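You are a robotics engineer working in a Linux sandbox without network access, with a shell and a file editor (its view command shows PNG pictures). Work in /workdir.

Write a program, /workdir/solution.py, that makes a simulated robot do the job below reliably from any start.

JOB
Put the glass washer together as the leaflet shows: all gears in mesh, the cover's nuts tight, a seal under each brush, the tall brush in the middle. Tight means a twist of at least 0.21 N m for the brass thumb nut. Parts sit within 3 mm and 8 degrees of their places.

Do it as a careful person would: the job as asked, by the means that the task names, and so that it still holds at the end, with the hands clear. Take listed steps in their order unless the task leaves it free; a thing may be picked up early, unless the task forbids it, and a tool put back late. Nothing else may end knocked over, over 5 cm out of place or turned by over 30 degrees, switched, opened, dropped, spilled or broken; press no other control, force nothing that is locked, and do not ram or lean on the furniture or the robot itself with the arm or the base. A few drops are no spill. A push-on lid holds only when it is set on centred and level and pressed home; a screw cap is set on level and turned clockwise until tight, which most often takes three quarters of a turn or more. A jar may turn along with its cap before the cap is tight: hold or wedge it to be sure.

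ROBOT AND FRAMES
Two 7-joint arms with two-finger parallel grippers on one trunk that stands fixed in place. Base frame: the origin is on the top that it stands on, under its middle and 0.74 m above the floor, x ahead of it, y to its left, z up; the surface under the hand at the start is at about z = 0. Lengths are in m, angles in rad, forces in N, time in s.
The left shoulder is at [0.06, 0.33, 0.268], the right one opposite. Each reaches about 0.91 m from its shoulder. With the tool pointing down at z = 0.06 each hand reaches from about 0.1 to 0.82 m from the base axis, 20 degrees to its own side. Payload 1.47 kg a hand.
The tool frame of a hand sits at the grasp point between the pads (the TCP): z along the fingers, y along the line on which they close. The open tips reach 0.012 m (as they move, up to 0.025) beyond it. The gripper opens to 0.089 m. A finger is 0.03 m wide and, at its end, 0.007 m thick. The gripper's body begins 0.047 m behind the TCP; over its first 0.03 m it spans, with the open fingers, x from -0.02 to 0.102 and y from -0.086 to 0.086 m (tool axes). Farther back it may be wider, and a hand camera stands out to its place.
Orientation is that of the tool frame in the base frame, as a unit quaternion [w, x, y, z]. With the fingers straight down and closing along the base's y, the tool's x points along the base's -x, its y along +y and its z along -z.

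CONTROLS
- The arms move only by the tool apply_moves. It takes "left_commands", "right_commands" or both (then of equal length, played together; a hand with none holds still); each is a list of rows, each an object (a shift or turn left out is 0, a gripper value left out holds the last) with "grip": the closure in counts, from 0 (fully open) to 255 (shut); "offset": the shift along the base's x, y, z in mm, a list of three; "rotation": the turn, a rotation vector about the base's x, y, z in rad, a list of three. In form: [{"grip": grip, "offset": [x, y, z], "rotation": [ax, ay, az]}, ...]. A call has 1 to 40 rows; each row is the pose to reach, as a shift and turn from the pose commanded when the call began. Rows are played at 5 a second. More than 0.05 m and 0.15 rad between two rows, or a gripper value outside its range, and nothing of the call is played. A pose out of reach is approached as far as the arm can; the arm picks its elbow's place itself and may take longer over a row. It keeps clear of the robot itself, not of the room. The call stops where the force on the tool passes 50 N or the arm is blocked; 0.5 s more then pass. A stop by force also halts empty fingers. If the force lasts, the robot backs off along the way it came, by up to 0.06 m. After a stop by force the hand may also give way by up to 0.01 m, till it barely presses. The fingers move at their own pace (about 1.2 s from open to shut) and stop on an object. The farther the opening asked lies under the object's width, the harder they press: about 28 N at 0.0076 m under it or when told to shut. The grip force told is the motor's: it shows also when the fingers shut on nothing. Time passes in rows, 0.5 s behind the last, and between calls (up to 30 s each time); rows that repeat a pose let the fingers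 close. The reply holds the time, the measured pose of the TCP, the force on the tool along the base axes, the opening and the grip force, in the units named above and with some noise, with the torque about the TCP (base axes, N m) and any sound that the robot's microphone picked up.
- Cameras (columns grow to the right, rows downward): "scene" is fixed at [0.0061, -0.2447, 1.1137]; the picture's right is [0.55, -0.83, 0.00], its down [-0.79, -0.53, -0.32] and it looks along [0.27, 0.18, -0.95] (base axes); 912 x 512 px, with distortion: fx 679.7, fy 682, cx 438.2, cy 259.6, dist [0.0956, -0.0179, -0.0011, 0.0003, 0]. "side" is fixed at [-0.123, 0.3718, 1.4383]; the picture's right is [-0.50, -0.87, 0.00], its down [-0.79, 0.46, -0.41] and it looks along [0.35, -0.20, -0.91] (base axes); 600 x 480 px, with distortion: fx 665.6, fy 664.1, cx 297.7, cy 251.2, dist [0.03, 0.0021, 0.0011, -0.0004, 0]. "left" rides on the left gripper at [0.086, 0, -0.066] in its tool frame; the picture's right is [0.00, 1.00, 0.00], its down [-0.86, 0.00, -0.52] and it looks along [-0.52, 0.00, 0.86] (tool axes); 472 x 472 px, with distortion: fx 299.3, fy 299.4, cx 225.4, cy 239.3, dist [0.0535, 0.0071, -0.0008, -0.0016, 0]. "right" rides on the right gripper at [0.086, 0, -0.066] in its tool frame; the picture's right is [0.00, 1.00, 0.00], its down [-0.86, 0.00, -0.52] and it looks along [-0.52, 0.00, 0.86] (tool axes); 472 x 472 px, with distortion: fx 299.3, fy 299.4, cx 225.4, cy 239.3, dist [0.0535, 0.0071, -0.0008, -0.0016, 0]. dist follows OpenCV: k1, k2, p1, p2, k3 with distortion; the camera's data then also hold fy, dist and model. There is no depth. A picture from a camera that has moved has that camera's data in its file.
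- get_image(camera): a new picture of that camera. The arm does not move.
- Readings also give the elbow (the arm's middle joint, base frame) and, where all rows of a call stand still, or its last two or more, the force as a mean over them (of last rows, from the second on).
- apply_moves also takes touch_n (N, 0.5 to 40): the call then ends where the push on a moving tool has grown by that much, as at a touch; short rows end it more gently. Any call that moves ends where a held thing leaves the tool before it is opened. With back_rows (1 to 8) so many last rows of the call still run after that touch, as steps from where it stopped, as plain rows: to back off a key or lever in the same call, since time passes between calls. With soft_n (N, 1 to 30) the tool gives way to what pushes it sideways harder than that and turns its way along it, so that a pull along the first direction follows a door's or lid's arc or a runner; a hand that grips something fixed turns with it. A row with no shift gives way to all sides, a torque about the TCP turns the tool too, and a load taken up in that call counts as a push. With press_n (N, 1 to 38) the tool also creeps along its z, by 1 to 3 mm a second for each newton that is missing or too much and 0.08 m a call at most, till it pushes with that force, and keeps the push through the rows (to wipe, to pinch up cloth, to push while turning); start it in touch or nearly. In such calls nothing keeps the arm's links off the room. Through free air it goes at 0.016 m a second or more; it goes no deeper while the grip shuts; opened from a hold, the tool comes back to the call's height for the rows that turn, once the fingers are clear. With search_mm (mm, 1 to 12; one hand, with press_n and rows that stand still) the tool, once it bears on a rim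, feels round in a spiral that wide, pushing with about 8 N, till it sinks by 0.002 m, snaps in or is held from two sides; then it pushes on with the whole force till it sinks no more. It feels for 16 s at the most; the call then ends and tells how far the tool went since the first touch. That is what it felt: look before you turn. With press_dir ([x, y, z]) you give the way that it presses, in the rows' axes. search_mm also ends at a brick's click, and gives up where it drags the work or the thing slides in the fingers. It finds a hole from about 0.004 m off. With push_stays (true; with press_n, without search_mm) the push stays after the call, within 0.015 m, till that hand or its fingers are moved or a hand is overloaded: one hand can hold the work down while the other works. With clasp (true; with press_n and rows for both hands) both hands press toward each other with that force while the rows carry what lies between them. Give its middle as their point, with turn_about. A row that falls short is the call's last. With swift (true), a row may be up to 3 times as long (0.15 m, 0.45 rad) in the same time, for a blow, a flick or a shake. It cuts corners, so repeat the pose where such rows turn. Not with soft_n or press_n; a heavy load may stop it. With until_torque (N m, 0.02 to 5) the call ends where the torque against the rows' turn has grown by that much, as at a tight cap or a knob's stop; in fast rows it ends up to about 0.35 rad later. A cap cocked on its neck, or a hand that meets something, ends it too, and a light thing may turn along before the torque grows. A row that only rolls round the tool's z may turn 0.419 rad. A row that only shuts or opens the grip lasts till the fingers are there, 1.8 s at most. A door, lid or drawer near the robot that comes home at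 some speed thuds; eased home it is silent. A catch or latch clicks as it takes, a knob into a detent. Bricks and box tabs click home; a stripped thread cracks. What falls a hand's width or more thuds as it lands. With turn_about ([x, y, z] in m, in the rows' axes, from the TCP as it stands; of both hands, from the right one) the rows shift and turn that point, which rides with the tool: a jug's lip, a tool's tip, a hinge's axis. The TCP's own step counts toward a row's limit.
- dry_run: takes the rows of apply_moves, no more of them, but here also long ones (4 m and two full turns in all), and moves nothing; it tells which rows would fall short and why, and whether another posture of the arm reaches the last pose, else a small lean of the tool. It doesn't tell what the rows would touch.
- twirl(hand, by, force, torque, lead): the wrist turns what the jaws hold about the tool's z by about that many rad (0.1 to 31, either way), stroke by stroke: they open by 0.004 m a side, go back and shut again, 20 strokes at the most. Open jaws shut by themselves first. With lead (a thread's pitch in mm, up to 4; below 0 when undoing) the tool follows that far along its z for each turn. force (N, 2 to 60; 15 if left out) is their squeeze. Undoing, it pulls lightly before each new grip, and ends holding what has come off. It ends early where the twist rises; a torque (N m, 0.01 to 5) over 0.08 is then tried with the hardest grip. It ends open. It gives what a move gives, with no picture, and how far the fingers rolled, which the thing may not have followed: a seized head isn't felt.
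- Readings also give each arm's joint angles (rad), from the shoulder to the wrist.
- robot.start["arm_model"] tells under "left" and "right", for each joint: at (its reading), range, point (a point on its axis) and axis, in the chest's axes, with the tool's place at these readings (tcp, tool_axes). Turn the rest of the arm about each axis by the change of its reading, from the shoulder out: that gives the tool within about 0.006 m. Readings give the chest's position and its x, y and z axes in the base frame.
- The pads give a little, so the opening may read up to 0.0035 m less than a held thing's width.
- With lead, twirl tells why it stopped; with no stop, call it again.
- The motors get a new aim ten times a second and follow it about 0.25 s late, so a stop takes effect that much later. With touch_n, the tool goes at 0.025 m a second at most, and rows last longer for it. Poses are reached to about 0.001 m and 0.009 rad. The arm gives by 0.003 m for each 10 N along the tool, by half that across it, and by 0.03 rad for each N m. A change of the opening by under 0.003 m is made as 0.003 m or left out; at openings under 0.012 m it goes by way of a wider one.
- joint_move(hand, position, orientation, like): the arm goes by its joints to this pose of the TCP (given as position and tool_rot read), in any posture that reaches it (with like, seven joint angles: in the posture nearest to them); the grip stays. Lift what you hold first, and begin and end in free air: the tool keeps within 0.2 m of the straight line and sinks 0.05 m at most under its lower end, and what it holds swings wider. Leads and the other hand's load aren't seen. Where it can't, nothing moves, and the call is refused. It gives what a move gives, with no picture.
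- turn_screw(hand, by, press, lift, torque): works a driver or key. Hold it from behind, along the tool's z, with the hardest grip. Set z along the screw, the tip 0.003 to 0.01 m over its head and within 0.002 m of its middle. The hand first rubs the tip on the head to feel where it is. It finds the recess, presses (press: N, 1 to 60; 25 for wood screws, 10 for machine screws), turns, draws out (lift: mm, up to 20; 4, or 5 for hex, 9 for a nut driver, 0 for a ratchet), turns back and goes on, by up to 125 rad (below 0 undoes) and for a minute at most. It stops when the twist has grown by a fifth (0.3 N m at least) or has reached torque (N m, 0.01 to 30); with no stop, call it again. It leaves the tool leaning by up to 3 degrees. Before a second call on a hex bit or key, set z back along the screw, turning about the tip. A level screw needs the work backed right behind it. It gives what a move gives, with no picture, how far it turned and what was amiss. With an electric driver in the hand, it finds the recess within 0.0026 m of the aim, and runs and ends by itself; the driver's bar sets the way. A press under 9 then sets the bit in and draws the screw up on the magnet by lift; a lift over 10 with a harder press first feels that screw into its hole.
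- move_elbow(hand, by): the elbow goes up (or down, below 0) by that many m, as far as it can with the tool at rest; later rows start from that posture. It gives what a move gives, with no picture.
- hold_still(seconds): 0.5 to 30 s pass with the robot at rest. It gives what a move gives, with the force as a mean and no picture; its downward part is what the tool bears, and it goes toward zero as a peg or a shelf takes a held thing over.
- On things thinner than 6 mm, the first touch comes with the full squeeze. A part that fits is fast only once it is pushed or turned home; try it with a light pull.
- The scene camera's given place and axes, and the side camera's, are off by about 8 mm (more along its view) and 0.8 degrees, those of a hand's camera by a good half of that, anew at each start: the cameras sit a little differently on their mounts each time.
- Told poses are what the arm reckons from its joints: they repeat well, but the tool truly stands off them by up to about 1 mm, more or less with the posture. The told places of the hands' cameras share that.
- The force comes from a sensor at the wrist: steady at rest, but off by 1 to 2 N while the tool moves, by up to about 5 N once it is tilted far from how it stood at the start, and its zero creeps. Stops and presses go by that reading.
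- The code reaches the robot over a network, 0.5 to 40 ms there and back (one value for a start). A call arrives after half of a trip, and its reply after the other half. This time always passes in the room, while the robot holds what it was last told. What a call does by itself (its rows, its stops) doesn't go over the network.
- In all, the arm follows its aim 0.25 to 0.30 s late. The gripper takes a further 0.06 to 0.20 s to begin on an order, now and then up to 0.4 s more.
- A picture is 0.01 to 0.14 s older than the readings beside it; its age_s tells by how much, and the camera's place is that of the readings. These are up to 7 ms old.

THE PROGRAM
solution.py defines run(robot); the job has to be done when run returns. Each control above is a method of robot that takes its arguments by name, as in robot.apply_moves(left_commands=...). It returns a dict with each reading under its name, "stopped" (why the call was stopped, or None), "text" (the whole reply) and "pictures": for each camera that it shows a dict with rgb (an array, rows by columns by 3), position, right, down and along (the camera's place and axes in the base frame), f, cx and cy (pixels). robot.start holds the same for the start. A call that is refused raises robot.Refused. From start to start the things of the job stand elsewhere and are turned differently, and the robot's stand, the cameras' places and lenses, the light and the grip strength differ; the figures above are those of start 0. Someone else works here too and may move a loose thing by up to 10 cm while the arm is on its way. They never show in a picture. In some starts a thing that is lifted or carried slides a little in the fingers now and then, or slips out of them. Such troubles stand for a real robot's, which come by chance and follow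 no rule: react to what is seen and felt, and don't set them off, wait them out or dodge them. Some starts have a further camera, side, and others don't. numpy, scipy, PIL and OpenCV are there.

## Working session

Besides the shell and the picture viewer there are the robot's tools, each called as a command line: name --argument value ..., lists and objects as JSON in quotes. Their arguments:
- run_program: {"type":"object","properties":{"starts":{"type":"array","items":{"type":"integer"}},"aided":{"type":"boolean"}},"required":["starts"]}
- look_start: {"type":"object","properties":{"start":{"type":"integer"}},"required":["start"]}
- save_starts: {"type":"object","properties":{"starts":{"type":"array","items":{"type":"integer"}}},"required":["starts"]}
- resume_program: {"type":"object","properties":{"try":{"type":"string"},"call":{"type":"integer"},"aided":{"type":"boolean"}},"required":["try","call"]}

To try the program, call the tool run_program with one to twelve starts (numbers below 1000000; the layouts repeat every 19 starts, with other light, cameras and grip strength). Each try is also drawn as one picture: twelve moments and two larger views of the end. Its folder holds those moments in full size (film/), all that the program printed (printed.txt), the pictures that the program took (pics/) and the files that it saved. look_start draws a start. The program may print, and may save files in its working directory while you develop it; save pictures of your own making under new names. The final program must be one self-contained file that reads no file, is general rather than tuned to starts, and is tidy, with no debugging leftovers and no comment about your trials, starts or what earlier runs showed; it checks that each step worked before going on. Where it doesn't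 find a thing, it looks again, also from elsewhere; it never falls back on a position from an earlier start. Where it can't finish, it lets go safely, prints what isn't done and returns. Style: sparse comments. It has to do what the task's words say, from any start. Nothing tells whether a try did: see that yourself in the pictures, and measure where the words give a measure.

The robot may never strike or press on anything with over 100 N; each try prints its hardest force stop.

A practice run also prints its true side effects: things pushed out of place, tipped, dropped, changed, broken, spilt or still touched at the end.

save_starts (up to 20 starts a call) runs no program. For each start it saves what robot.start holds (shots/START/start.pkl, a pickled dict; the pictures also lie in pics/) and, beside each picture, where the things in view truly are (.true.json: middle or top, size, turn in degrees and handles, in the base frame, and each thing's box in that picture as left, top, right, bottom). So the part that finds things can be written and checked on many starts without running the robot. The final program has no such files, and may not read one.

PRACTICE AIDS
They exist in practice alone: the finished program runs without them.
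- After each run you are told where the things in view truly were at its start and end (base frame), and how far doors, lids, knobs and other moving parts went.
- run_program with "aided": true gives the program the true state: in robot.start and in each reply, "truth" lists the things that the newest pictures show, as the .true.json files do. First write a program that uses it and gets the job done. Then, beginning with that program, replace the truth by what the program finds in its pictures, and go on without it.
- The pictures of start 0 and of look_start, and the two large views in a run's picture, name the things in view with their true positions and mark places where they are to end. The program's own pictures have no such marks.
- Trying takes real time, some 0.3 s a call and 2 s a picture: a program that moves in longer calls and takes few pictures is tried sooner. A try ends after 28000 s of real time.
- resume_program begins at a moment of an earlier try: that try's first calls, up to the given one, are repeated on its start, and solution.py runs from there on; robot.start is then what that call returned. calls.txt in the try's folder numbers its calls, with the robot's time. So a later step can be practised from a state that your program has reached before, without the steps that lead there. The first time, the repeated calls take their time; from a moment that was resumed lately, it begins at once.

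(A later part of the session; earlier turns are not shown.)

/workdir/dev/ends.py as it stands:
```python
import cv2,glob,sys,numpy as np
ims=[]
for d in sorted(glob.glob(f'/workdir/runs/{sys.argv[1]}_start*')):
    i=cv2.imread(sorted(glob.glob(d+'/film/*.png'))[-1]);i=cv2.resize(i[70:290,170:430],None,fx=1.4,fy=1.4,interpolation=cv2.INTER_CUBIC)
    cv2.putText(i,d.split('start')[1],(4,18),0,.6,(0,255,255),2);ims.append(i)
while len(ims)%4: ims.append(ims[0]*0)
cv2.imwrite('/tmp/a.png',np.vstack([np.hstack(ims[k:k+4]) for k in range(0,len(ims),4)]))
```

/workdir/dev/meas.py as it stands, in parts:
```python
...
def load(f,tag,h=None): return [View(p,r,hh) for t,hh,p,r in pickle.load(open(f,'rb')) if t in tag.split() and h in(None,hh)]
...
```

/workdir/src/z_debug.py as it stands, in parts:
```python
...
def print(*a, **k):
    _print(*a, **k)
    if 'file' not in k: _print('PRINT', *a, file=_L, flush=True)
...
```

run_program --starts '[343,344,345,346,347,348,349,350,351,352,353,354]'

```text
start 343: the program ran to its end; ended at 890 s after 607 calls; force stops 0; side effects: none; picture: runs/037_start343/film.png
truly, at the start (base frame, m): glass washer base middle [0.307, 0.024, 0.044], turned 163.0 degrees; gear cover middle [0.418, 0.332, 0.016], turned -89.0 degrees; orange drive pinion middle [0.337, -0.367, 0.013], turned -84.0 degrees; white brush gear middle [0.228, -0.192, 0.048], turned -84.0 degrees; shaft seal middle [0.386, -0.158, 0.01], turned -84.0 degrees; white brush gear middle [0.238, -0.284, 0.048], turned -84.0 degrees; shaft seal middle [0.392, -0.213, 0.01], turned -84.0 degrees; short brush middle [0.258, 0.328, 0.06], turned -89.0 degrees; white brush gear middle [0.165, -0.435, 0.043], turned -6.0 degrees; shaft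 seal middle [0.397, -0.268, 0.01], turned -84.0 degrees; short brush middle [0.261, 0.236, 0.06], turned -89.0 degrees; white brush gear middle [0.318, -0.182, 0.048], turned -84.0 degrees; shaft seal middle [0.403, -0.322, 0.01], turned -84.0 degrees; short brush middle [0.457, -0.161, 0.06], turned -84.0 degrees; white brush gear middle [0.328, -0.275, 0.048], turned -84.0 degrees; shaft seal middle [0.408, -0.377, 0.01], turned -84.0 degrees
truly, at the end (base frame, m): glass washer base middle [0.307, 0.024, 0.044], turned 163.0 degrees; gear cover middle [0.307, 0.023, 0.079], turned 163.0 degrees; short brush middle [0.279, 0.075, 0.138], turned -135.0 degrees; white brush gear middle [0.307, 0.024, 0.093], turned -36.0 degrees; short brush middle [0.357, 0.052, 0.138], turned -105.0 degrees; shaft seal middle [0.307, 0.024, 0.094], turned -39.0 degrees; short brush middle [0.255, -0.003, 0.138], turned -106.0 degrees; white brush gear middle [0.28, 0.075, 0.093], turned -47.0 degrees; short brush middle [0.333, -0.027, 0.138], turned -71.0 degrees; shaft seal middle [0.28, 0.075, 0.078], turned -72.0 degrees; tall brush middle [0.307, 0.024, 0.174], turned -71.0 degrees; brass thumb nut middle [0.405, -0.006, 0.081], turned 9.0 degrees; brass thumb nut middle [0.208, 0.054, 0.081], turned 95.0 degrees; washer cover tray middle [0.358, 0.331, 0.015], turned -89.0 degrees; washer gear tray middle [0.352, -0.272, 0.015], turned -84.0 degrees; glass washer leaflet middle [0.64, 0.314, 0.133], turned -90.0 degrees

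start 344: the program ran to its end; ended at 952 s after 631 calls; force stops 0; side effects: none; picture: runs/037_start344/film.png
truly, at the start (base frame, m): glass washer base middle [0.273, 0.015, 0.044], turned 5.0 degrees; gear cover middle [0.409, 0.307, 0.016], turned -90.0 degrees; orange drive pinion middle [0.342, -0.374, 0.013], turned -87.0 degrees; white brush gear middle [0.242, -0.193, 0.048], turned -87.0 degrees; shaft seal middle [0.401, -0.167, 0.01], turned -87.0 degrees; short brush middle [0.209, 0.431, 0.06], turned 123.0 degrees; white brush gear middle [0.247, -0.286, 0.048], turned -87.0 degrees; shaft seal middle [0.404, -0.222, 0.01], turned -87.0 degrees; short brush middle [0.249, 0.307, 0.06], turned -90.0 degrees; white brush gear middle [0.203, -0.474, 0.043], turned -127.0 degrees; shaft seal middle [0.407, -0.277, 0.01], turned -87.0 degrees; short brush middle [0.249, 0.215, 0.06], turned -90.0 degrees; white brush gear middle [0.332, -0.188, 0.048], turned -87.0 degrees; shaft seal middle [0.41, -0.332, 0.01], turned -87.0 degrees; short brush middle [0.471, -0.173, 0.06], turned -87.0 degrees; white brush gear middle [0.337, -0.281, 0.048], turned -87.0 degrees
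truly, at the end (base frame, m): glass washer base middle [0.273, 0.015, 0.044], turned 5.0 degrees; gear cover middle [0.274, 0.015, 0.079], turned -175.0 degrees; orange drive pinion middle [0.359, 0.063, 0.058], turned 101.0 degrees; white brush gear middle [0.236, -0.029, 0.093], turned -19.0 degrees; shaft seal middle [0.236, -0.028, 0.078], turned 157.0 degrees; short brush middle [0.311, 0.06, 0.138], turned 7.0 degrees; white brush gear middle [0.273, 0.015, 0.093], turned -18.0 degrees; shaft seal middle [0.229, 0.054, 0.078], turned -7.0 degrees; short brush middle [0.229, 0.053, 0.138], turned -145.0 degrees; white brush gear middle [0.311, 0.06, 0.093], turned -75.0 degrees; shaft seal middle [0.273, 0.015, 0.094], turned -20.0 degrees; short brush middle [0.317, -0.022, 0.138], turned -115.0 degrees; white brush gear middle [0.317, -0.022, 0.093], turned -50.0 degrees; shaft seal middle [0.311, 0.06, 0.078], turned -53.0 degrees; short brush middle [0.236, -0.029, 0.138], turned -52.0 degrees; white brush gear middle [0.229, 0.053, 0.093], turned -19.0 degrees
Setback: the nut is not where it was seen

start 345: the program ran to its end; ended at 1710 s after 1096 calls; force stops 0; side effects: gw brush0 on the floor; picture: runs/037_start345/film.png
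truly, at the start (base frame, m): glass washer base middle [0.321, 0.128, 0.044], turned -160.0 degrees; gear cover middle [0.398, 0.428, 0.016], turned -91.0 degrees; orange drive pinion middle [0.389, -0.27, 0.013], turned -85.0 degrees; white brush gear middle [0.284, -0.092, 0.048], turned -85.0 degrees; shaft seal middle [0.442, -0.062, 0.01], turned -85.0 degrees; short brush middle [0.154, 0.519, 0.055], turned -20.0 degrees; white brush gear middle [0.292, -0.185, 0.048], turned -85.0 degrees; shaft seal middle [0.447, -0.117, 0.01], turned -85.0 degrees; short brush middle [0.238, 0.43, 0.06], turned -91.0 degrees; white brush gear middle [0.252, -0.383, 0.043], turned -102.0 degrees; shaft seal middle [0.451, -0.172, 0.01], turned -85.0 degrees; short brush middle [0.237, 0.338, 0.06], turned -91.0 degrees; white brush gear middle [0.374, -0.085, 0.048], turned -85.0 degrees; shaft seal middle [0.455, -0.227, 0.01], turned -85.0 degrees; short brush middle [0.513, -0.067, 0.06], turned -85.0 degrees; white brush gear middle [0.381, -0.177, 0.048], turned -85.0 degrees
truly, at the end (base frame, m): glass washer base middle [0.321, 0.128, 0.044], turned -160.0 degrees; gear cover middle [0.322, 0.127, 0.079], turned -160.0 degrees; orange drive pinion middle [0.251, 0.059, 0.058], turned -106.0 degrees; white brush gear middle [0.345, 0.18, 0.093], turned -67.0 degrees; shaft seal middle [0.346, 0.18, 0.078], turned 146.0 degrees; short brush middle [-0.062, 0.073, -0.714], turned -98.0 degrees; white brush gear middle [0.321, 0.127, 0.093], turned -57.0 degrees; shaft seal middle [0.374, 0.104, 0.078], turned -92.0 degrees; short brush middle [0.268, 0.152, 0.138], turned -131.0 degrees; white brush gear middle [0.297, 0.075, 0.093], turned -64.0 degrees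; shaft seal middle [0.322, 0.127, 0.094], turned -56.0 degrees; short brush middle [0.374, 0.104, 0.138], turned 139.0 degrees; white brush gear middle [0.269, 0.152, 0.093], turned -41.0 degrees; shaft seal middle [0.297, 0.075, 0.078], turned -31.0 degrees; short brush middle [0.297, 0.074, 0.138], turned -155.0 degrees; white brush gear middle [0.374, 0.104, 0.093], turned -64.0 degrees
Setback: the gear is not in the hand as it should be
Setback: the gear does not go on
Setback: the fingers missed the seal
Setback: the short brush slipped out of the hand
Setback: no short brush stands ready
Setback: no short brush stands ready
Setback: no short brush stands ready
Setback: no short brush stands ready
Setback: no short brush stands ready
Setback: no short brush stands ready
Not done: short brush, tall brush

start 346: the program ran to its end; ended at 942 s after 633 calls; force stops 0; side effects: none; picture: runs/037_start346/film.png
truly, at the start (base frame, m): glass washer base middle [0.308, 0.003, 0.044], turned -178.0 degrees; gear cover middle [0.364, 0.276, 0.016], turned -89.0 degrees; orange drive pinion middle [0.267, -0.438, 0.013], turned -91.0 degrees; white brush gear middle [0.18, -0.251, 0.048], turned -91.0 degrees; shaft seal middle [0.34, -0.236, 0.01], turned -91.0 degrees; short brush middle [0.186, 0.397, 0.06], turned 175.0 degrees; white brush gear middle [0.178, -0.344, 0.048], turned -91.0 degrees; shaft seal middle [0.339, -0.291, 0.01], turned -91.0 degrees; short brush middle [0.204, 0.273, 0.06], turned -89.0 degrees; shaft seal middle [0.338, -0.346, 0.01], turned -91.0 degrees; short brush middle [0.206, 0.181, 0.06], turned -89.0 degrees; white brush gear middle [0.27, -0.252, 0.048], turned -91.0 degrees; shaft seal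 middle [0.338, -0.401, 0.01], turned -91.0 degrees; short brush middle [0.41, -0.247, 0.06], turned -91.0 degrees; white brush gear middle [0.268, -0.345, 0.048], turned -91.0 degrees; shaft seal middle [0.337, -0.456, 0.01], turned -91.0 degrees
truly, at the end (base frame, m): glass washer base middle [0.308, 0.003, 0.044], turned -178.0 degrees; gear cover middle [0.308, 0.002, 0.079], turned -178.0 degrees; orange drive pinion middle [0.22, -0.041, 0.058], turned -169.0 degrees; white brush gear middle [0.266, 0.043, 0.093], turned -58.0 degrees; shaft seal middle [0.348, 0.046, 0.078], turned 146.0 degrees; short brush middle [0.347, 0.045, 0.138], turned 26.0 degrees; white brush gear middle [0.35, -0.037, 0.093], turned -52.0 degrees; shaft seal middle [0.35, -0.036, 0.078], turned -5.0 degrees; short brush middle [0.265, 0.043, 0.138], turned -116.0 degrees; shaft seal middle [0.308, 0.003, 0.094], turned -33.0 degrees; short brush middle [0.35, -0.036, 0.138], turned -117.0 degrees; white brush gear middle [0.347, 0.045, 0.093], turned 8.0 degrees; shaft seal middle [0.268, -0.04, 0.078], turned -60.0 degrees; short brush middle [0.268, -0.04, 0.138], turned -29.0 degrees; white brush gear middle [0.308, 0.003, 0.093], turned -17.0 degrees; tall brush middle [0.308, 0.003, 0.174], turned -61.0 degrees
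Setback: the hand met something at the seal

start 347: the program ran to its end; ended at 995 s after 674 calls; force stops 1, the hardest at 50 N; side effects: none; picture: runs/037_start347/film.png
truly, at the start (base frame, m): glass washer base middle [0.28, -0.069, 0.044], turned 15.0 degrees; gear cover middle [0.419, 0.213, 0.016], turned -89.0 degrees; orange drive pinion middle [0.371, -0.462, 0.013], turned -83.0 degrees; white brush gear middle [0.259, -0.288, 0.048], turned -83.0 degrees; shaft seal middle [0.416, -0.253, 0.01], turned -83.0 degrees; short brush middle [0.12, 0.211, 0.055], turned 5.0 degrees; white brush gear middle [0.27, -0.381, 0.048], turned -83.0 degrees; shaft seal middle [0.423, -0.307, 0.01], turned -83.0 degrees; short brush middle [0.259, 0.211, 0.06], turned -89.0 degrees; white brush gear middle [0.156, -0.517, 0.043], turned -168.0 degrees; shaft seal middle [0.429, -0.362, 0.01], turned -83.0 degrees; short brush middle [0.26, 0.119, 0.06], turned -89.0 degrees; white brush gear middle [0.349, -0.278, 0.048], turned -83.0 degrees; shaft seal middle [0.436, -0.416, 0.01], turned -83.0 degrees; short brush middle [0.487, -0.254, 0.06], turned -83.0 degrees; white brush gear middle [0.36, -0.37, 0.048], turned -83.0 degrees
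truly, at the end (base frame, m): glass washer base middle [0.28, -0.069, 0.044], turned 15.0 degrees; gear cover middle [0.281, -0.07, 0.079], turned -165.0 degrees; short brush middle [0.23, -0.04, 0.138], turned -40.0 degrees; white brush gear middle [0.28, -0.069, 0.093], turned -9.0 degrees; shaft seal middle [0.231, -0.04, 0.078], turned 16.0 degrees; short brush middle [0.309, -0.018, 0.138], turned -104.0 degrees; white brush gear middle [0.309, -0.018, 0.093], turned -93.0 degrees; shaft seal middle [0.281, -0.069, 0.094], turned -38.0 degrees; short brush middle [0.33, -0.098, 0.138], turned -75.0 degrees; shaft seal middle [0.31, -0.018, 0.078], turned -38.0 degrees; short brush middle [0.252, -0.119, 0.138], turned -38.0 degrees; tall brush middle [0.28, -0.069, 0.174], turned -68.0 degrees; brass thumb nut middle [0.181, -0.096, 0.081], turned 41.0 degrees; brass thumb nut middle [0.38, -0.042, 0.081], turned 134.0 degrees; washer gear tray middle [0.385, -0.367, 0.015], turned -83.0 degrees; washer cover tray middle [0.359, 0.212, 0.015], turned -89.0 degrees
Setback: stopped in row 1 (right hand): the force on the tool passed its limit at 50 N (the readings are from after the stop); the commanded pose is now the measured one
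Setback: the seal slipped out of the hand
Setback: the seal slipped out of the hand

start 348: the program ran to its end; ended at 899 s after 612 calls; force stops 0; side effects: none; picture: runs/037_start348/film.png
truly, at the start (base frame, m): glass washer base middle [0.292, 0.15, 0.044], turned -88.0 degrees; gear cover middle [0.391, 0.465, 0.016], turned -88.0 degrees; orange drive pinion middle [0.327, -0.235, 0.013], turned -90.0 degrees; white brush gear middle [0.237, -0.05, 0.048], turned -90.0 degrees; shaft seal middle [0.396, -0.032, 0.01], turned -90.0 degrees; short brush middle [0.212, 0.587, 0.06], turned -5.0 degrees; white brush gear middle [0.237, -0.143, 0.048], turned -90.0 degrees; shaft seal middle [0.397, -0.087, 0.01], turned -90.0 degrees; short brush middle [0.231, 0.46, 0.06], turned -88.0 degrees; white brush gear middle [0.237, -0.236, 0.048], turned -90.0 degrees; shaft seal middle [0.397, -0.142, 0.01], turned -90.0 degrees; short brush middle [0.234, 0.368, 0.06], turned -88.0 degrees; white brush gear middle [0.327, -0.049, 0.048], turned -90.0 degrees; shaft seal middle [0.397, -0.197, 0.01], turned -90.0 degrees; short brush middle [0.467, -0.042, 0.06], turned -90.0 degrees; white brush gear middle [0.327, -0.142, 0.048], turned -90.0 degrees
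truly, at the end (base frame, m): glass washer base middle [0.292, 0.15, 0.044], turned -88.0 degrees; gear cover middle [0.293, 0.15, 0.079], turned -88.0 degrees; shaft seal middle [0.25, 0.19, 0.078], turned 171.0 degrees; short brush middle [0.331, 0.193, 0.138], turned -92.0 degrees; white brush gear middle [0.331, 0.193, 0.093], turned -57.0 degrees; shaft seal middle [0.332, 0.193, 0.078], turned -86.0 degrees; short brush middle [0.249, 0.189, 0.138], turned -115.0 degrees; white brush gear middle [0.335, 0.111, 0.093], turned -53.0 degrees; shaft seal middle [0.292, 0.15, 0.094], turned -54.0 degrees; short brush middle [0.335, 0.111, 0.138], turned -176.0 degrees; shaft seal middle [0.335, 0.111, 0.078], turned -19.0 degrees; short brush middle [0.253, 0.107, 0.138], turned -57.0 degrees; white brush gear middle [0.292, 0.15, 0.093], turned -44.0 degrees; shaft seal middle [0.253, 0.108, 0.078], turned -88.0 degrees; tall brush middle [0.293, 0.15, 0.174], turned -88.0 degrees; brass thumb nut middle [0.288, 0.253, 0.081], turned 27.0 degrees

start 349: the program ran to its end; ended at 1021 s after 706 calls; force stops 1, the hardest at 50 N; side effects: none; picture: runs/037_start349/film.png
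truly, at the start (base frame, m): glass washer base middle [0.389, 0.051, 0.044], turned 0.0 degrees; gear cover middle [0.399, 0.37, 0.016], turned -87.0 degrees; orange drive pinion middle [0.378, -0.329, 0.013], turned -87.0 degrees; white brush gear middle [0.279, -0.148, 0.048], turned -87.0 degrees; shaft seal middle [0.438, -0.123, 0.01], turned -87.0 degrees; short brush middle [0.156, 0.38, 0.055], turned -102.0 degrees; white brush gear middle [0.284, -0.241, 0.048], turned -87.0 degrees; shaft seal middle [0.441, -0.178, 0.01], turned -87.0 degrees; short brush middle [0.239, 0.362, 0.06], turned -87.0 degrees; white brush gear middle [0.172, -0.398, 0.043], turned 70.0 degrees; shaft seal middle [0.444, -0.233, 0.01], turned -87.0 degrees; short brush middle [0.244, 0.27, 0.06], turned -87.0 degrees; white brush gear middle [0.369, -0.143, 0.048], turned -87.0 degrees; shaft seal middle [0.446, -0.288, 0.01], turned -87.0 degrees; short brush middle [0.509, -0.13, 0.06], turned -87.0 degrees; white brush gear middle [0.374, -0.236, 0.048], turned -87.0 degrees
truly, at the end (base frame, m): glass washer base middle [0.389, 0.051, 0.044], turned 0.0 degrees; gear cover middle [0.389, 0.051, 0.079], turned 180.0 degrees; orange drive pinion middle [0.478, 0.091, 0.058], turned 96.0 degrees; white brush gear middle [0.347, 0.01, 0.093], turned -55.0 degrees; shaft seal middle [0.348, 0.01, 0.078], turned 151.0 degrees; short brush middle [0.348, 0.092, 0.138], turned 107.0 degrees; white brush gear middle [0.389, 0.051, 0.093], turned -23.0 degrees; shaft seal middle [0.348, 0.092, 0.078], turned -9.0 degrees; short brush middle [0.43, 0.091, 0.138], turned 123.0 degrees; white brush gear middle [0.43, 0.091, 0.093], turned 70.0 degrees; shaft seal middle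 [0.389, 0.051, 0.094], turned -27.0 degrees; short brush middle [0.347, 0.011, 0.138], turned -177.0 degrees; white brush gear middle [0.429, 0.009, 0.093], turned -84.0 degrees; shaft seal middle [0.431, 0.092, 0.078], turned -58.0 degrees; short brush middle [0.429, 0.01, 0.138], turned 124.0 degrees; white brush gear middle [0.348, 0.092, 0.093], turned -24.0 degrees
Setback: the gear is not where it was seen
Setback: stopped in row 23 (right hand): the force on the tool passed its limit at 50 N (the readings are from after the stop); the commanded pose is now the measured one

start 350: the program ran to its end; ended at 885 s after 600 calls; force stops 0; side effects: none; picture: runs/037_start350/film.png
truly, at the start (base frame, m): glass washer base middle [0.292, 0.034, 0.044], turned -16.0 degrees; gear cover middle [0.4, 0.325, 0.016], turned -91.0 degrees; orange drive pinion middle [0.355, -0.383, 0.013], turned -87.0 degrees; white brush gear middle [0.254, -0.203, 0.048], turned -87.0 degrees; shaft seal middle [0.412, -0.177, 0.01], turned -87.0 degrees; white brush gear middle [0.259, -0.296, 0.048], turned -87.0 degrees; shaft seal middle [0.416, -0.231, 0.01], turned -87.0 degrees; short brush middle [0.24, 0.328, 0.06], turned -91.0 degrees; white brush gear middle [0.265, -0.389, 0.048], turned -87.0 degrees; shaft seal middle [0.419, -0.286, 0.01], turned -87.0 degrees; short brush middle [0.238, 0.236, 0.06], turned -91.0 degrees; white brush gear middle [0.344, -0.198, 0.048], turned -87.0 degrees; shaft seal middle [0.422, -0.341, 0.01], turned -87.0 degrees; short brush middle [0.483, -0.182, 0.06], turned -87.0 degrees; white brush gear middle [0.349, -0.29, 0.048], turned -87.0 degrees; shaft seal middle [0.425, -0.396, 0.01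], turned -87.0 degrees
truly, at the end (base frame, m): glass washer base middle [0.292, 0.034, 0.044], turned -16.0 degrees; gear cover middle [0.292, 0.033, 0.079], turned 164.0 degrees; short brush middle [0.264, 0.085, 0.138], turned 18.0 degrees; white brush gear middle [0.292, 0.034, 0.093], turned -41.0 degrees; shaft seal middle [0.264, 0.085, 0.078], turned -27.0 degrees; short brush middle [0.343, 0.062, 0.138], turned 163.0 degrees; shaft seal middle [0.293, 0.034, 0.094], turned -41.0 degrees; short brush middle [0.241, 0.006, 0.138], turned -137.0 degrees; short brush middle [0.32, -0.017, 0.138], turned -43.0 degrees; white brush gear middle [0.264, 0.085, 0.093], turned -8.0 degrees; tall brush middle [0.292, 0.034, 0.174], turned -73.0 degrees; brass thumb nut middle [0.391, 0.005, 0.081], turned 8.0 degrees; brass thumb nut middle [0.193, 0.062, 0.081], turned 40.0 degrees; washer gear tray middle [0.374, -0.289, 0.015], turned -87.0 degrees; washer cover tray middle [0.34, 0.326, 0.015], turned -91.0 degrees; glass washer leaflet middle [0.636, 0.324, 0.133], turned -90.0 degrees

start 351: the program ran to its end; ended at 1054 s after 713 calls; force stops 0; side effects: none; picture: runs/037_start351/film.png
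truly, at the start (base frame, m): glass washer base middle [0.274, 0.153, 0.044], turned 177.0 degrees; gear cover middle [0.415, 0.419, 0.016], turned -90.0 degrees; orange drive pinion middle [0.327, -0.272, 0.013], turned -89.0 degrees; white brush gear middle [0.235, -0.087, 0.048], turned -89.0 degrees; shaft seal middle [0.395, -0.068, 0.01], turned -89.0 degrees; short brush middle [0.114, 0.445, 0.055], turned -137.0 degrees; white brush gear middle [0.236, -0.18, 0.048], turned -89.0 degrees; shaft seal middle [0.395, -0.123, 0.01], turned -89.0 degrees; short brush middle [0.255, 0.419, 0.06], turned -90.0 degrees; white brush gear middle [0.227, -0.385, 0.043], turned -106.0 degrees; shaft seal middle [0.396, -0.178, 0.01], turned -89.0 degrees; short brush middle [0.255, 0.327, 0.06], turned -90.0 degrees; white brush gear middle [0.325, -0.086, 0.048], turned -89.0 degrees; shaft seal middle [0.397, -0.233, 0.01], turned -89.0 degrees; short brush middle [0.465, -0.078, 0.06], turned -89.0 degrees; white brush gear middle [0.326, -0.179, 0.048], turned -89.0 degrees
truly, at the end (base frame, m): glass washer base middle [0.274, 0.152, 0.044], turned 177.0 degrees; gear cover middle [0.274, 0.152, 0.079], turned 176.0 degrees; orange drive pinion middle [0.182, 0.117, 0.058], turned -169.0 degrees; white brush gear middle [0.317, 0.191, 0.093], turned -90.0 degrees; shaft seal middle [0.317, 0.191, 0.078], turned 151.0 degrees; short brush middle [0.235, 0.196, 0.138], turned 100.0 degrees; white brush gear middle [0.274, 0.152, 0.093], turned -19.0 degrees; shaft seal middle [0.312, 0.109, 0.078], turned -88.0 degrees; short brush middle [0.316, 0.191, 0.138], turned -123.0 degrees; white brush gear middle [0.23, 0.114, 0.093], turned -61.0 degrees;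 shaft seal middle [0.274, 0.153, 0.094], turned -60.0 degrees; short brush middle [0.23, 0.114, 0.138], turned -158.0 degrees; white brush gear middle [0.235, 0.196, 0.093], turned -64.0 degrees; shaft seal middle [0.23, 0.114, 0.078], turned -35.0 degrees; short brush middle [0.312, 0.109, 0.138], turned -62.0 degrees; white brush gear middle [0.312, 0.109, 0.093], turned -65.0 degrees
Setback: the tall brush slipped out of the hand

start 352: the program ran to its end; ended at 940 s after 635 calls; force stops 0; side effects: none; picture: runs/037_start352/film.png
truly, at the start (base frame, m): glass washer base middle [0.243, 0.067, 0.044], turned 21.0 degrees; gear cover middle [0.366, 0.371, 0.016], turned -90.0 degrees; orange drive pinion middle [0.279, -0.326, 0.013], turned -91.0 degrees; white brush gear middle [0.192, -0.139, 0.048], turned -91.0 degrees; shaft seal middle [0.352, -0.124, 0.01], turned -91.0 degrees; short brush middle [0.221, 0.499, 0.06], turned 98.0 degrees; white brush gear middle [0.19, -0.232, 0.048], turned -91.0 degrees; shaft seal middle [0.351, -0.179, 0.01], turned -91.0 degrees; short brush middle [0.206, 0.371, 0.06], turned -90.0 degrees; white brush gear middle [0.189, -0.325, 0.048], turned -91.0 degrees; shaft seal middle [0.35, -0.234, 0.01], turned -91.0 degrees; short brush middle [0.206, 0.279, 0.06], turned -90.0 degrees; white brush gear middle [0.282, -0.14, 0.048], turned -91.0 degrees; shaft seal middle [0.35, -0.289, 0.01], turned -91.0 degrees; short brush middle [0.422, -0.135, 0.06], turned -91.0 degrees; white brush gear middle [0.28, -0.233, 0.048], turned -91.0 degrees
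truly, at the end (base frame, m): glass washer base middle [0.243, 0.067, 0.044], turned 21.0 degrees; gear cover middle [0.244, 0.066, 0.079], turned -159.0 degrees; orange drive pinion middle [0.312, 0.136, 0.058], turned 131.0 degrees; white brush gear middle [0.296, 0.043, 0.093], turned -70.0 degrees; shaft seal middle [0.219, 0.014, 0.078], turned 168.0 degrees; short brush middle [0.266, 0.12, 0.138], turned -1.0 degrees; white brush gear middle [0.19, 0.091, 0.093], turned -40.0 degrees; shaft seal middle [0.19, 0.091, 0.078], turned 16.0 degrees; short brush middle [0.19, 0.091, 0.138], turned -159.0 degrees; white brush gear middle [0.267, 0.12, 0.093], turned -41.0 degrees; shaft seal middle [0.243, 0.067, 0.094], turned -37.0 degrees; short brush middle [0.296, 0.043, 0.138], turned -129.0 degrees; shaft seal middle [0.267, 0.12, 0.078], turned -40.0 degrees; short brush middle [0.219, 0.014, 0.138], turned 172.0 degrees; white brush gear middle [0.243, 0.066, 0.093], turned -22.0 degrees; shaft seal middle [0.296, 0.043, 0.078], turned -72.0 degrees
Setback: the short brush slipped out of the hand

start 353: the program ran to its end; ended at 1001 s after 677 calls; force stops 0; side effects: none; picture: runs/037_start353/film.png
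truly, at the start (base frame, m): glass washer base middle [0.366, 0.013, 0.044], turned -90.0 degrees; gear cover middle [0.398, 0.358, 0.016], turned -81.0 degrees; orange drive pinion middle [0.327, -0.375, 0.013], turned -89.0 degrees; white brush gear middle [0.232, -0.191, 0.048], turned -89.0 degrees; shaft seal middle [0.392, -0.17, 0.01], turned -89.0 degrees; short brush middle [0.204, 0.398, 0.06], turned -157.0 degrees; white brush gear middle [0.235, -0.284, 0.048], turned -89.0 degrees; shaft seal middle [0.393, -0.225, 0.01], turned -89.0 degrees; short brush middle [0.24, 0.333, 0.06], turned -81.0 degrees; white brush gear middle [0.221, -0.476, 0.043], turned 134.0 degrees; shaft seal middle [0.394, -0.28, 0.01], turned -89.0 degrees; short brush middle [0.255, 0.242, 0.06], turned -81.0 degrees; white brush gear middle [0.322, -0.189, 0.048], turned -89.0 degrees; shaft seal middle [0.396, -0.335, 0.01], turned -89.0 degrees; short brush middle [0.462, -0.178, 0.06], turned -89.0 degrees; white brush gear middle [0.325, -0.282, 0.048], turned -89.0 degrees
truly, at the end (base frame, m): glass washer base middle [0.366, 0.012, 0.044], turned -90.0 degrees; gear cover middle [0.367, 0.012, 0.079], turned -90.0 degrees; orange drive pinion middle [0.406, -0.077, 0.058], turned 6.0 degrees; white brush gear middle [0.325, 0.054, 0.093], turned -25.0 degrees; shaft seal middle [0.325, -0.029, 0.078], turned -178.0 degrees; short brush middle [0.407, 0.054, 0.138], turned 23.0 degrees; white brush gear middle [0.366, 0.012, 0.093], turned -23.0 degrees; shaft seal middle [0.407, 0.054, 0.078], turned -28.0 degrees; short brush middle [0.325, 0.054, 0.138], turned -171.0 degrees; shaft seal middle [0.366, 0.013, 0.094], turned -27.0 degrees; short brush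 middle [0.407, -0.028, 0.138], turned 159.0 degrees; white brush gear middle [0.325, -0.029, 0.093], turned -52.0 degrees; shaft seal middle [0.407, -0.029, 0.078], turned -21.0 degrees; short brush middle [0.325, -0.029, 0.138], turned -59.0 degrees; white brush gear middle [0.407, 0.053, 0.093], turned -22.0 degrees; shaft seal middle [0.325, 0.054, 0.078], turned -14.0 degrees
Setback: the hand met something at the seal
Setback: the fingers missed the seal

start 354: the program ran to its end; ended at 979 s after 668 calls; force stops 0; side effects: none; picture: runs/037_start354/film.png
truly, at the start (base frame, m): glass washer base middle [0.31, 0.113, 0.044], turned 169.0 degrees; gear cover middle [0.386, 0.416, 0.016], turned -90.0 degrees; orange drive pinion middle [0.313, -0.281, 0.013], turned -90.0 degrees; white brush gear middle [0.224, -0.094, 0.048], turned -90.0 degrees; shaft seal middle [0.385, -0.078, 0.01], turned -90.0 degrees; short brush middle [0.144, 0.493, 0.055], turned -10.0 degrees; white brush gear middle [0.224, -0.187, 0.048], turned -90.0 degrees; shaft seal middle [0.384, -0.133, 0.01], turned -90.0 degrees; short brush middle [0.226, 0.415, 0.06], turned -90.0 degrees; white brush gear middle [0.229, -0.373, 0.043], turned 47.0 degrees; shaft seal middle [0.384, -0.188, 0.01], turned -90.0 degrees; short brush middle [0.226, 0.323, 0.06], turned -90.0 degrees; white brush gear middle [0.314, -0.095, 0.048], turned -90.0 degrees; shaft seal middle [0.383, -0.243, 0.01], turned -90.0 degrees; short brush middle [0.455, -0.089, 0.06], turned -90.0 degrees; white brush gear middle [0.314, -0.188, 0.048], turned -90.0 degrees
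truly, at the end (base frame, m): glass washer base middle [0.31, 0.113, 0.044], turned 169.0 degrees; gear cover middle [0.31, 0.112, 0.079], turned 169.0 degrees; orange drive pinion middle [0.214, 0.09, 0.058], turned -138.0 degrees; white brush gear middle [0.277, 0.161, 0.093], turned -70.0 degrees; shaft seal middle [0.359, 0.146, 0.078], turned 138.0 degrees; short brush middle [0.277, 0.161, 0.138], turned -111.0 degrees; white brush gear middle [0.342, 0.065, 0.093], turned -64.0 degrees; shaft seal middle [0.342, 0.065, 0.078], turned -95.0 degrees; short brush middle [0.358, 0.146, 0.138], turned 139.0 degrees; white brush gear middle [0.262, 0.081, 0.093], turned 115.0 degrees; shaft seal middle [0.31, 0.113, 0.094], turned -70.0 degrees; short brush middle [0.262, 0.081, 0.138], turned -131.0 degrees; white brush gear middle [0.358, 0.145, 0.093], turned -71.0 degrees; shaft seal middle [0.262, 0.081, 0.078], turned -43.0 degrees; short brush middle [0.342, 0.065, 0.138], turned -72.0 degrees; white brush gear middle [0.31, 0.113, 0.093], turned -60.0 degrees
```

```bash
cd /workdir && python dev/ends.py 037 && cat dev/k.sh && for s in 345 347 349; do echo $s; awk '{printf "%s", ($4=="apply_moves"?"a":$4=="joint_move"?"J":$4=="get_image"?"[P"$1"@"$2"]":"h")}' runs/037_start$s/calls.txt | cut -c1-1900; echo; done
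```

```text
#!/bin/bash
d=$(ls -d /workdir/runs/*_start$1 | tail -1)
awk '/^[0-9]/{n=$1} /^(PRINT|DROP|COCK)|HINTS|FALLEN|RESCUE/{print n, $0}' $d/log.txt | sed -E 's/ +/ /g; s/\[ /[/g; s/([0-9])\.[0-9]+/\1/g; s/\. / /g; s/array//; s/\[[0-9]+(, [0-9]+){3,}\]/V/' | cut -c1-${W:-130}
345
JJJJh[P6@10.3]Jh[P9@12.9]Jh[P12@15.8]h[P14@17.3]JJh[P18@21.8]Jh[P21@25.2]Jh[P24@31.7]Jah[P28@37.0]Jah[P32@42.9]Jah[P36@47.4]JJJh[P41@57.4]Jah[P45@61.8]Jah[P49@67.7]Jah[P53@72.1]Jah[P57@92.3]JJah[P62@99.6]aaaaaJah[P71@111.6]aaaaaaaJah[P82@127.5]aaaaaJah[P91@139.7]aaaaaaaJah[P102@155.1]aaaaaJah[P111@168.8]aaaaaJah[P120@181.9]aaaaaJah[P129@195.1]aaaaaaaJah[P140@210.2]aaaaaJah[P149@224.1]aaaaaJah[P158@237.4]aaaaaJah[P167@250.7]aJaaaaJJh[P177@269.5]Jh[P180@271.9]JJah[P185@278.4]aaaaaJah[P194@291.7]aaah[P199@299.4]aaah[P204@307.0]aaaaJaaaaJJh[P217@334.3]Jh[P220@336.6]JJah[P225@343.1]aaaaaJah[P234@357.0]aaaaaaJJah[P245@372.5]aaaaaJah[P254@383.7]aaaaJJah[P263@401.4]aaaaaJah[P272@413.5]aaaaaaaaaaaaaaaaaaaaaaaaaaaaaaaaaaaaaaaaaaaaaaaaaaaaaaaaJah[P332@516.0]aaaaaJJah[P342@529.2]aaaaaaaaaaaaaaaaaaaaaaaaaaaaaaaaaaaaaaaaaaaaaaaaaaaaaaaaaaaaaaaaaaaaaaaaaaaaaaaaaaaaaaaaaaaaaaaaaaaaaaaaaaaaJah[P454@700.3]aaaaJh[P461@709.9]aaaaaaaaaaaaaaaaaaaaaaaaaaaaJah[P493@749.3]aaaaaJh[P501@758.6]aaaaaaaaaaaaaaaaaaaaaaJah[P527@790.6]aaaaaaaaJJah[P540@805.9]JJah[P545@813.6]Jah[P549@820.0]aaaaJh[P556@830.1]aaaaaaaaaaaaaaaaaaaaaaaaaaaJah[P587@871.1]aaaaaJh[P595@883.2]aaaaaaaaaaaaaaaaaaaaaaaaaaJah[P625@920.3]aaaaaJh[P633@930.8]aaaaJaaaaaaaaaaaaaaaaaaaaaaaaJah[P666@969.4]aaaaaJh[P674@980.7]aaaaaJJaJah[P686@999.7]aaaaaJh[P694@1010.6]aaaaJah[P702@1023.8]aaaaJh[P709@1032.8]aaaaaJJah[P719@1054.9]aaaaaaaJJah[P731@1072.5]Jh[P734@1076.4]Jh[P737@1079.5]Jh[P740@1082.9]Jh[P743@1086.5]Jh[P746@1090.3]Jh[P749@1094.5]Jh[P752@1098.1]Jh[P755@1101.9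]Jh[P758@1105.4]Jh[P761@1109.6]Jh[P764@1114.0]Jh[P767@1117.3]JJJah[P773@1128.0]Jh[P776@1131.5]Jh[P779@1135.7]Jh[P782@1140.3]Jh[P785@1143.9]Jh[P788@1147.7]aJJh[P793@1183.8]JJh[P797@1188.5]Jh[P800@1191.7]Jh[P803@1195.9]Jh[P806@1199.9]Jh[P809@1203.6]Jh[P812@1207.9]JJJh[P817@1216.0]Jh[P820@1218.8]Jh[P823@1221.9]Jh[P826@1225.1]Jh[P829@1228.1]Jh[P832@1231.5]Jh[P835@1236.1]Jh[P838@1

347
JJJJJh[P7@12.2]Jh[P10@14.6]Jh[P13@17.4]h[P15@18.7]JJh[P19@23.0]Jh[P22@26.4]Jh[P25@34.0]Jah[P29@38.4]Jah[P33@44.1]Jah[P37@48.5]JJh[P41@57.5]Jah[P45@61.9]Jah[P49@67.6]Jah[P53@72.0]JJah[P58@94.0]aaaaaJah[P67@106.7]aaaaaJah[P76@120.0]aaaaaJah[P85@133.1]aaaaaaaJah[P96@148.9]aaaaaJah[P105@161.1]aaaaaJah[P114@175.0]aaaaaJah[P123@187.4]aaaaaaaJah[P134@202.5]aaaaaJah[P143@214.1]aaaaaaaJah[P154@228.9]aaaaaJah[P163@241.7]aaaaaaaJJah[P175@257.2]aaaaaJah[P184@268.8]aaaaJJah[P193@286.9]aaaaaJah[P202@298.2]aaaaaaaaaaaaaaaaaaaaaaaaaaaaaaaaaaaaaaaaaaaaaaaaaaaaaaaaaJah[P263@406.4]aaaaaJah[P272@418.2]aaaaaaJaaaaaaaaaaaaaaaaaaaaaaaaaaaaaaaaaaaaaaaaaaaaaaaaaaaJah[P334@540.1]aaaaaaJh[P343@552.3]aaaaaaaaaaaaaaaaaaaaaaaaaaaJah[P374@591.6]aaaaaJh[P382@601.3]aaaaaaaaaaaaaaaaaaaaaaJah[P408@629.9]Jh[P411@633.1]Jaaaaaaaaaaaaaah[P428@653.7]aJah[P433@663.2]aaaaaJah[P442@674.9]Jh[P445@678.1]Jah[P449@683.8]aaaaaJh[P457@693.6]aaaaaaaaaaaaaaaaaaaaaaaaaJah[P486@731.2]aaaaaaJah[P496@747.9]Jh[P499@750.1]Jah[P503@758.4]aaaaaaJh[P512@772.0]aaaaaaaaaaaaaaaaaaaaaaaaJah[P540@807.9]aaaaaJh[P548@819.4]aaaaJaaaaaaaaaaaaaaaaaaaaaaaJah[P580@854.1]aaaaaJh[P588@864.1]aaaaaaJaJah[P600@882.2]aaaaaJh[P608@892.5]aaaaaJJaah[P619@911.6]aaaaaaJh[P628@924.7]aaaaaJah[P637@941.3]aaaaJh[P644@951.5]aaaaaJaJah[P655@970.6]aaaaaJJh[P664@983.8]aaaaaaJ

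349
JJJJJh[P7@11.8]Jh[P10@14.3]Jh[P13@17.2]h[P15@18.7]JJh[P19@23.1]Jh[P22@26.6]Jh[P25@34.0]Jah[P29@38.4]Jah[P33@44.1]Jah[P37@48.5]JJh[P41@57.2]Jah[P45@61.6]Jah[P49@67.6]Jah[P53@72.0]JJah[P58@93.6]aaaaaJh[P66@105.4]aaaaJah[P74@117.5]aaaaaJJah[P84@134.2]aaaaaaJJah[P95@151.3]aJJah[P101@159.9]JJah[P106@167.6]Jah[P110@174.3]aaaaaJh[P118@185.6]aaaaaJah[P127@198.3]aaaaaJah[P136@210.1]aaaaaaaJah[P147@225.9]aaaaaJah[P156@238.7]aaaaaaaJah[P167@253.4]aaaaaJah[P176@265.0]aaaaaaaJJah[P188@281.8]aaaaaJah[P197@293.7]aaaaJJah[P206@311.0]aaaaaJJah[P216@324.7]aaaaaaaaaaaaaaaaaaaaaaaaaaaaaaaaaaaaaaaaaaaaaaaaaaaaaaaaaaaaaaaaaaaaaJah[P289@440.4]aaaaJJh[P297@453.3]aaaaaaaaaaaaaaaaaaaaaaaaaaaaaaaaaaaaaaaaaaaaaaaaaaaaaaaaaaaaaaaaaaaaaaaaaaaaaaaaaaaaaaaaaaJah[P391@586.3]aaaaaJh[P399@596.8]aaaaaaaaaaaaaaaaaaaaaaaaaJah[P428@633.9]aaaaaJh[P436@644.0]aaaaaaaaaaaaaaaaaaaaaaaaJah[P464@678.3]aaaaaJh[P472@688.6]aaaaaaaaaaaaaaaaaaaaaaaaaaaaaaJah[P506@730.8]aaaaaJh[P514@742.3]aaaaaaaaaaaaaaaaaaaaaaaaJah[P542@776.5]aaaaaJh[P550@786.2]aaaaaJaaaaaaaaaaaaaaaaaaaaaaaaaJah[P585@826.4]aaaaaJh[P593@839.6]aaaJJaaaaJJah[P607@868.4]JJah[P612@875.9]Jah[P616@881.2]aaaaJh[P623@891.0]aaaaaJaJah[P634@908.9]aaaaaaaJh[P644@920.5]aaaaaJah[P653@937.0]aaaaJh[P660@947.3]aaaaaJah[P669@965.0]aaaaJh[P676@975.0]aaaaaJaJah[P687@992.7]aaaaaaaJJah[P699@1008.9]aaaaaJa
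```

View /tmp/a.png

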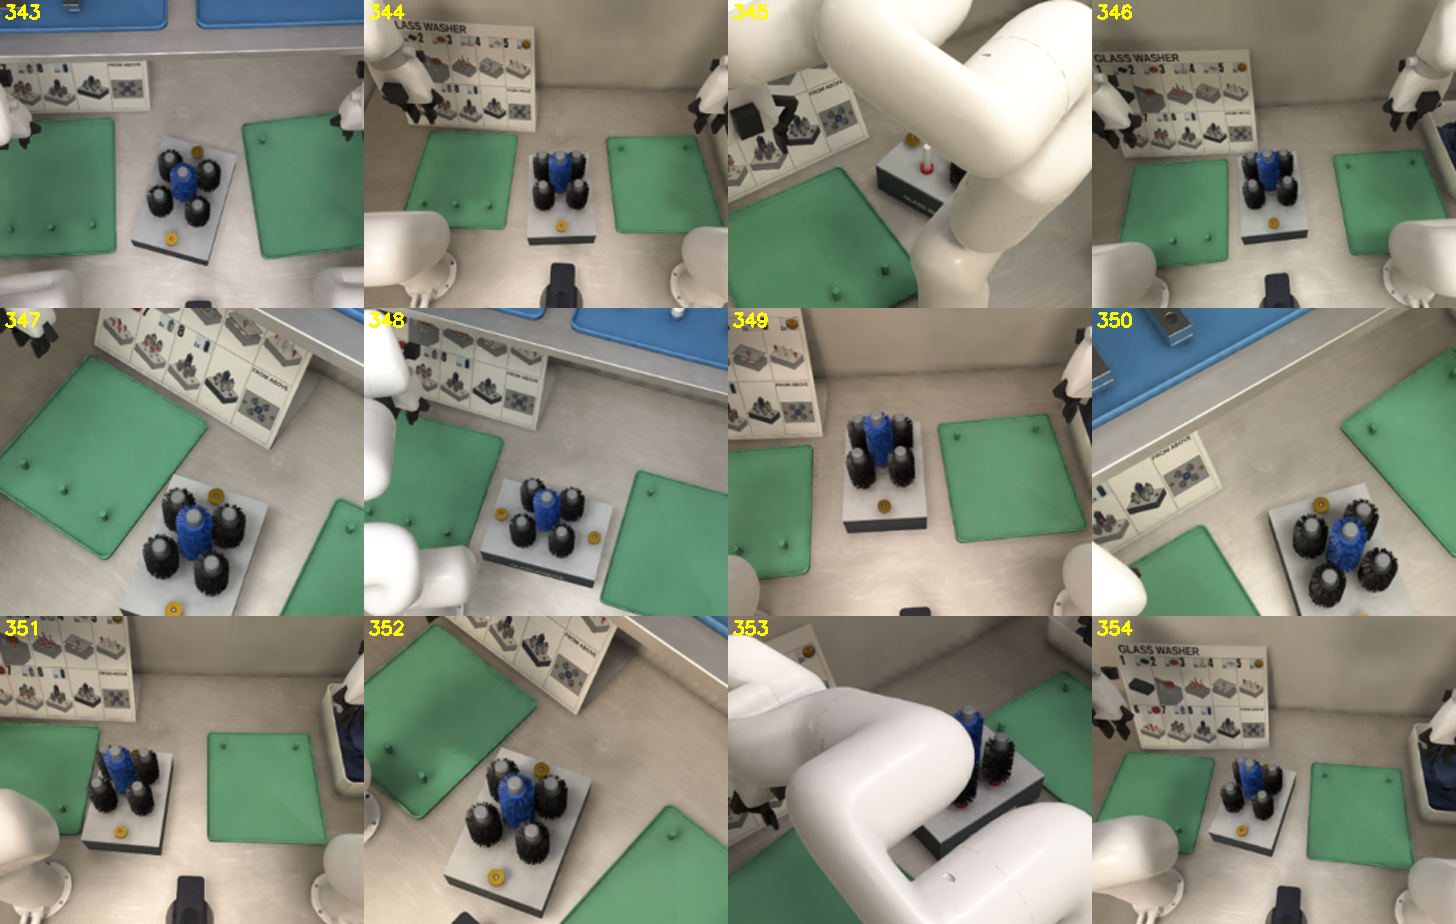

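View /workdir/runs/037_start345/film.png

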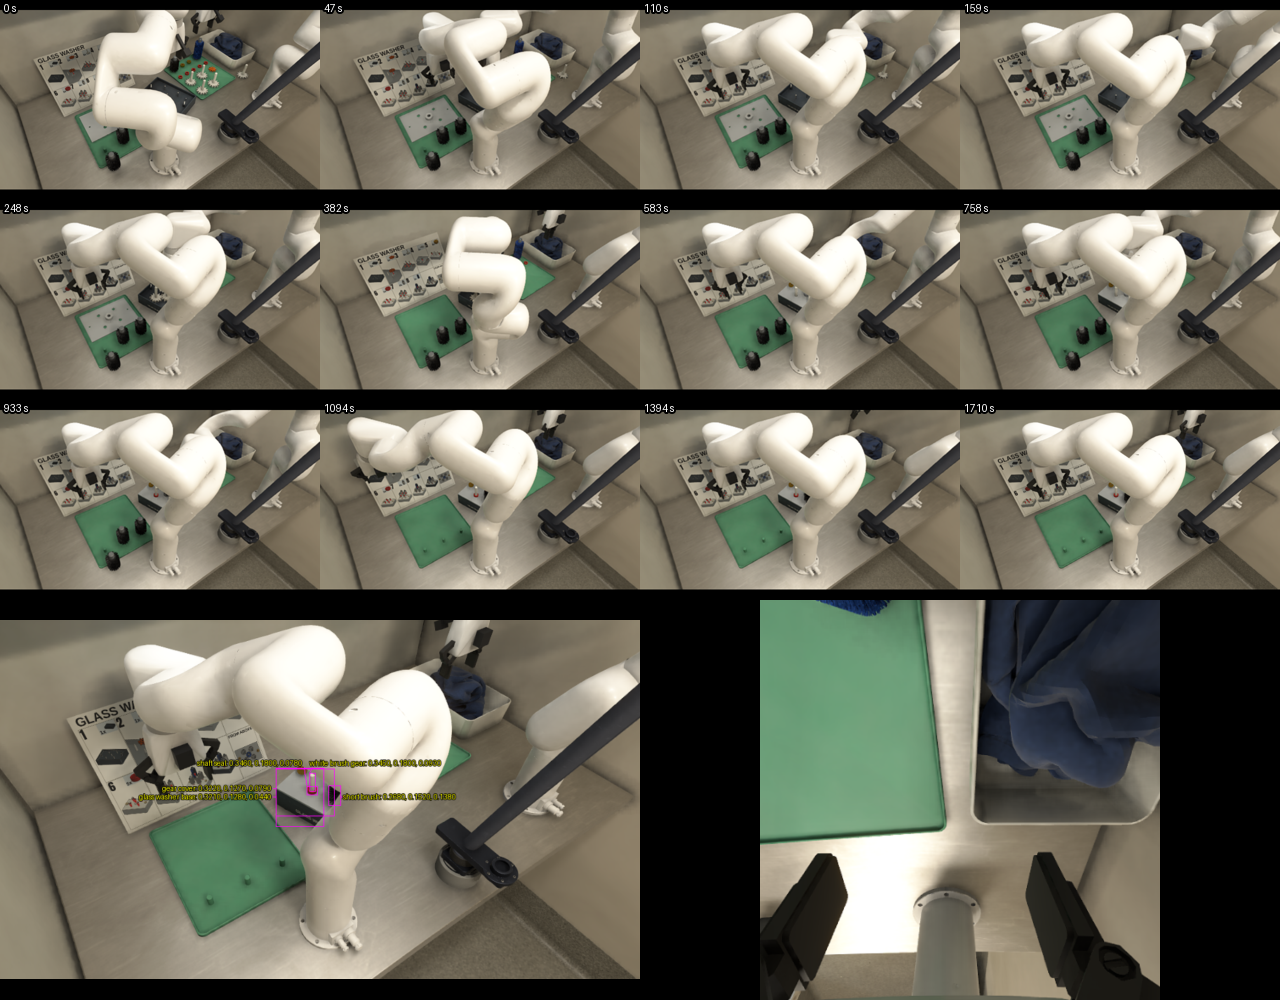

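```bash
cd /workdir && python - <<E
import glob,json,numpy as np,cv2
def pic(s,call):
    calls=[int(l.split()[0]) for l in open(f'runs/037_start{s}/calls.txt') if 'get_image' in l]
    fs=[f for f in sorted(glob.glob(f'runs/037_start{s}/pics/*.png'),key=lambda f:int(f.split('/')[-1].split('_')[0])) if not f.split('/')[-1].startswith('000')]
    f=fs[calls.index(call)];j=json.load(open(f[:-4]+'.json'))
    print(s,call,f.split('/')[-1],len(fs),len(calls),(np.array(j['position'])*1000).round(),np.round(j['along'],2))
    i=cv2.imread(f);i=cv2.resize(i,(380,380));cv2.putText(i,f'{s}/{call}',(4,18),0,.6,(0,255,255),2);return i
a=[pic(345,c) for c in (719,731,734,737)];b=[pic(349,c) for c in (585,593,607,623)]
cv2.imwrite('/tmp/a.png',np.vstack([np.hstack(a),np.hstack(b)]))
E
sed -n '719,729p' runs/037_start345/calls.txt | tr '\n' ';'; echo; sed -n '592,600p' runs/037_start349/calls.txt | tr '\n' ';'
```

```text
345 719 776_left.png 177 177 [230. 562. 231.] [-0.45 -0.25 -0.86]
345 731 788_left.png 177 177 [415. 128. 364.] [-0.36  0.   -0.93]
345 734 791_left.png 177 177 [377. 554. 340.] [-0.52  0.   -0.86]
345 737 794_left.png 177 177 [377. 380. 341.] [-0.52  0.   -0.86]
349 585 636_right.png 59 59 [ 451. -231.  189.] [ 0.44  0.76 -0.48]
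349 593 645_right.png 59 59 [334.  65. 305.] [ 0.75 -0.44 -0.48]
349 607 659_left.png 59 59 [482.  50. 365.] [-0.36  0.   -0.93]
349 623 676_right.png 59 59 [485.  41. 375.] [-0.24 -0.14 -0.96]
719 1054.9 s get_image;720 1055.8 s apply_moves;721 1058.1 s apply_moves;722 1059.5 s apply_moves;723 1061.0 s apply_moves;724 1062.2 s apply_moves;725 1063.1 s apply_moves;726 1065.1 s apply_moves;727 1067.6 s joint_move;728 1069.4 s joint_move;729 1071.4 s apply_moves;
592 839.6 s hold_still;593 839.6 s get_image;594 840.6 s apply_moves;595 845.9 s apply_moves;596 848.3 s apply_moves;597 849.7 s joint_move;598 850.9 s joint_move;599 855.6 s apply_moves;600 859.4 s apply_moves;
```

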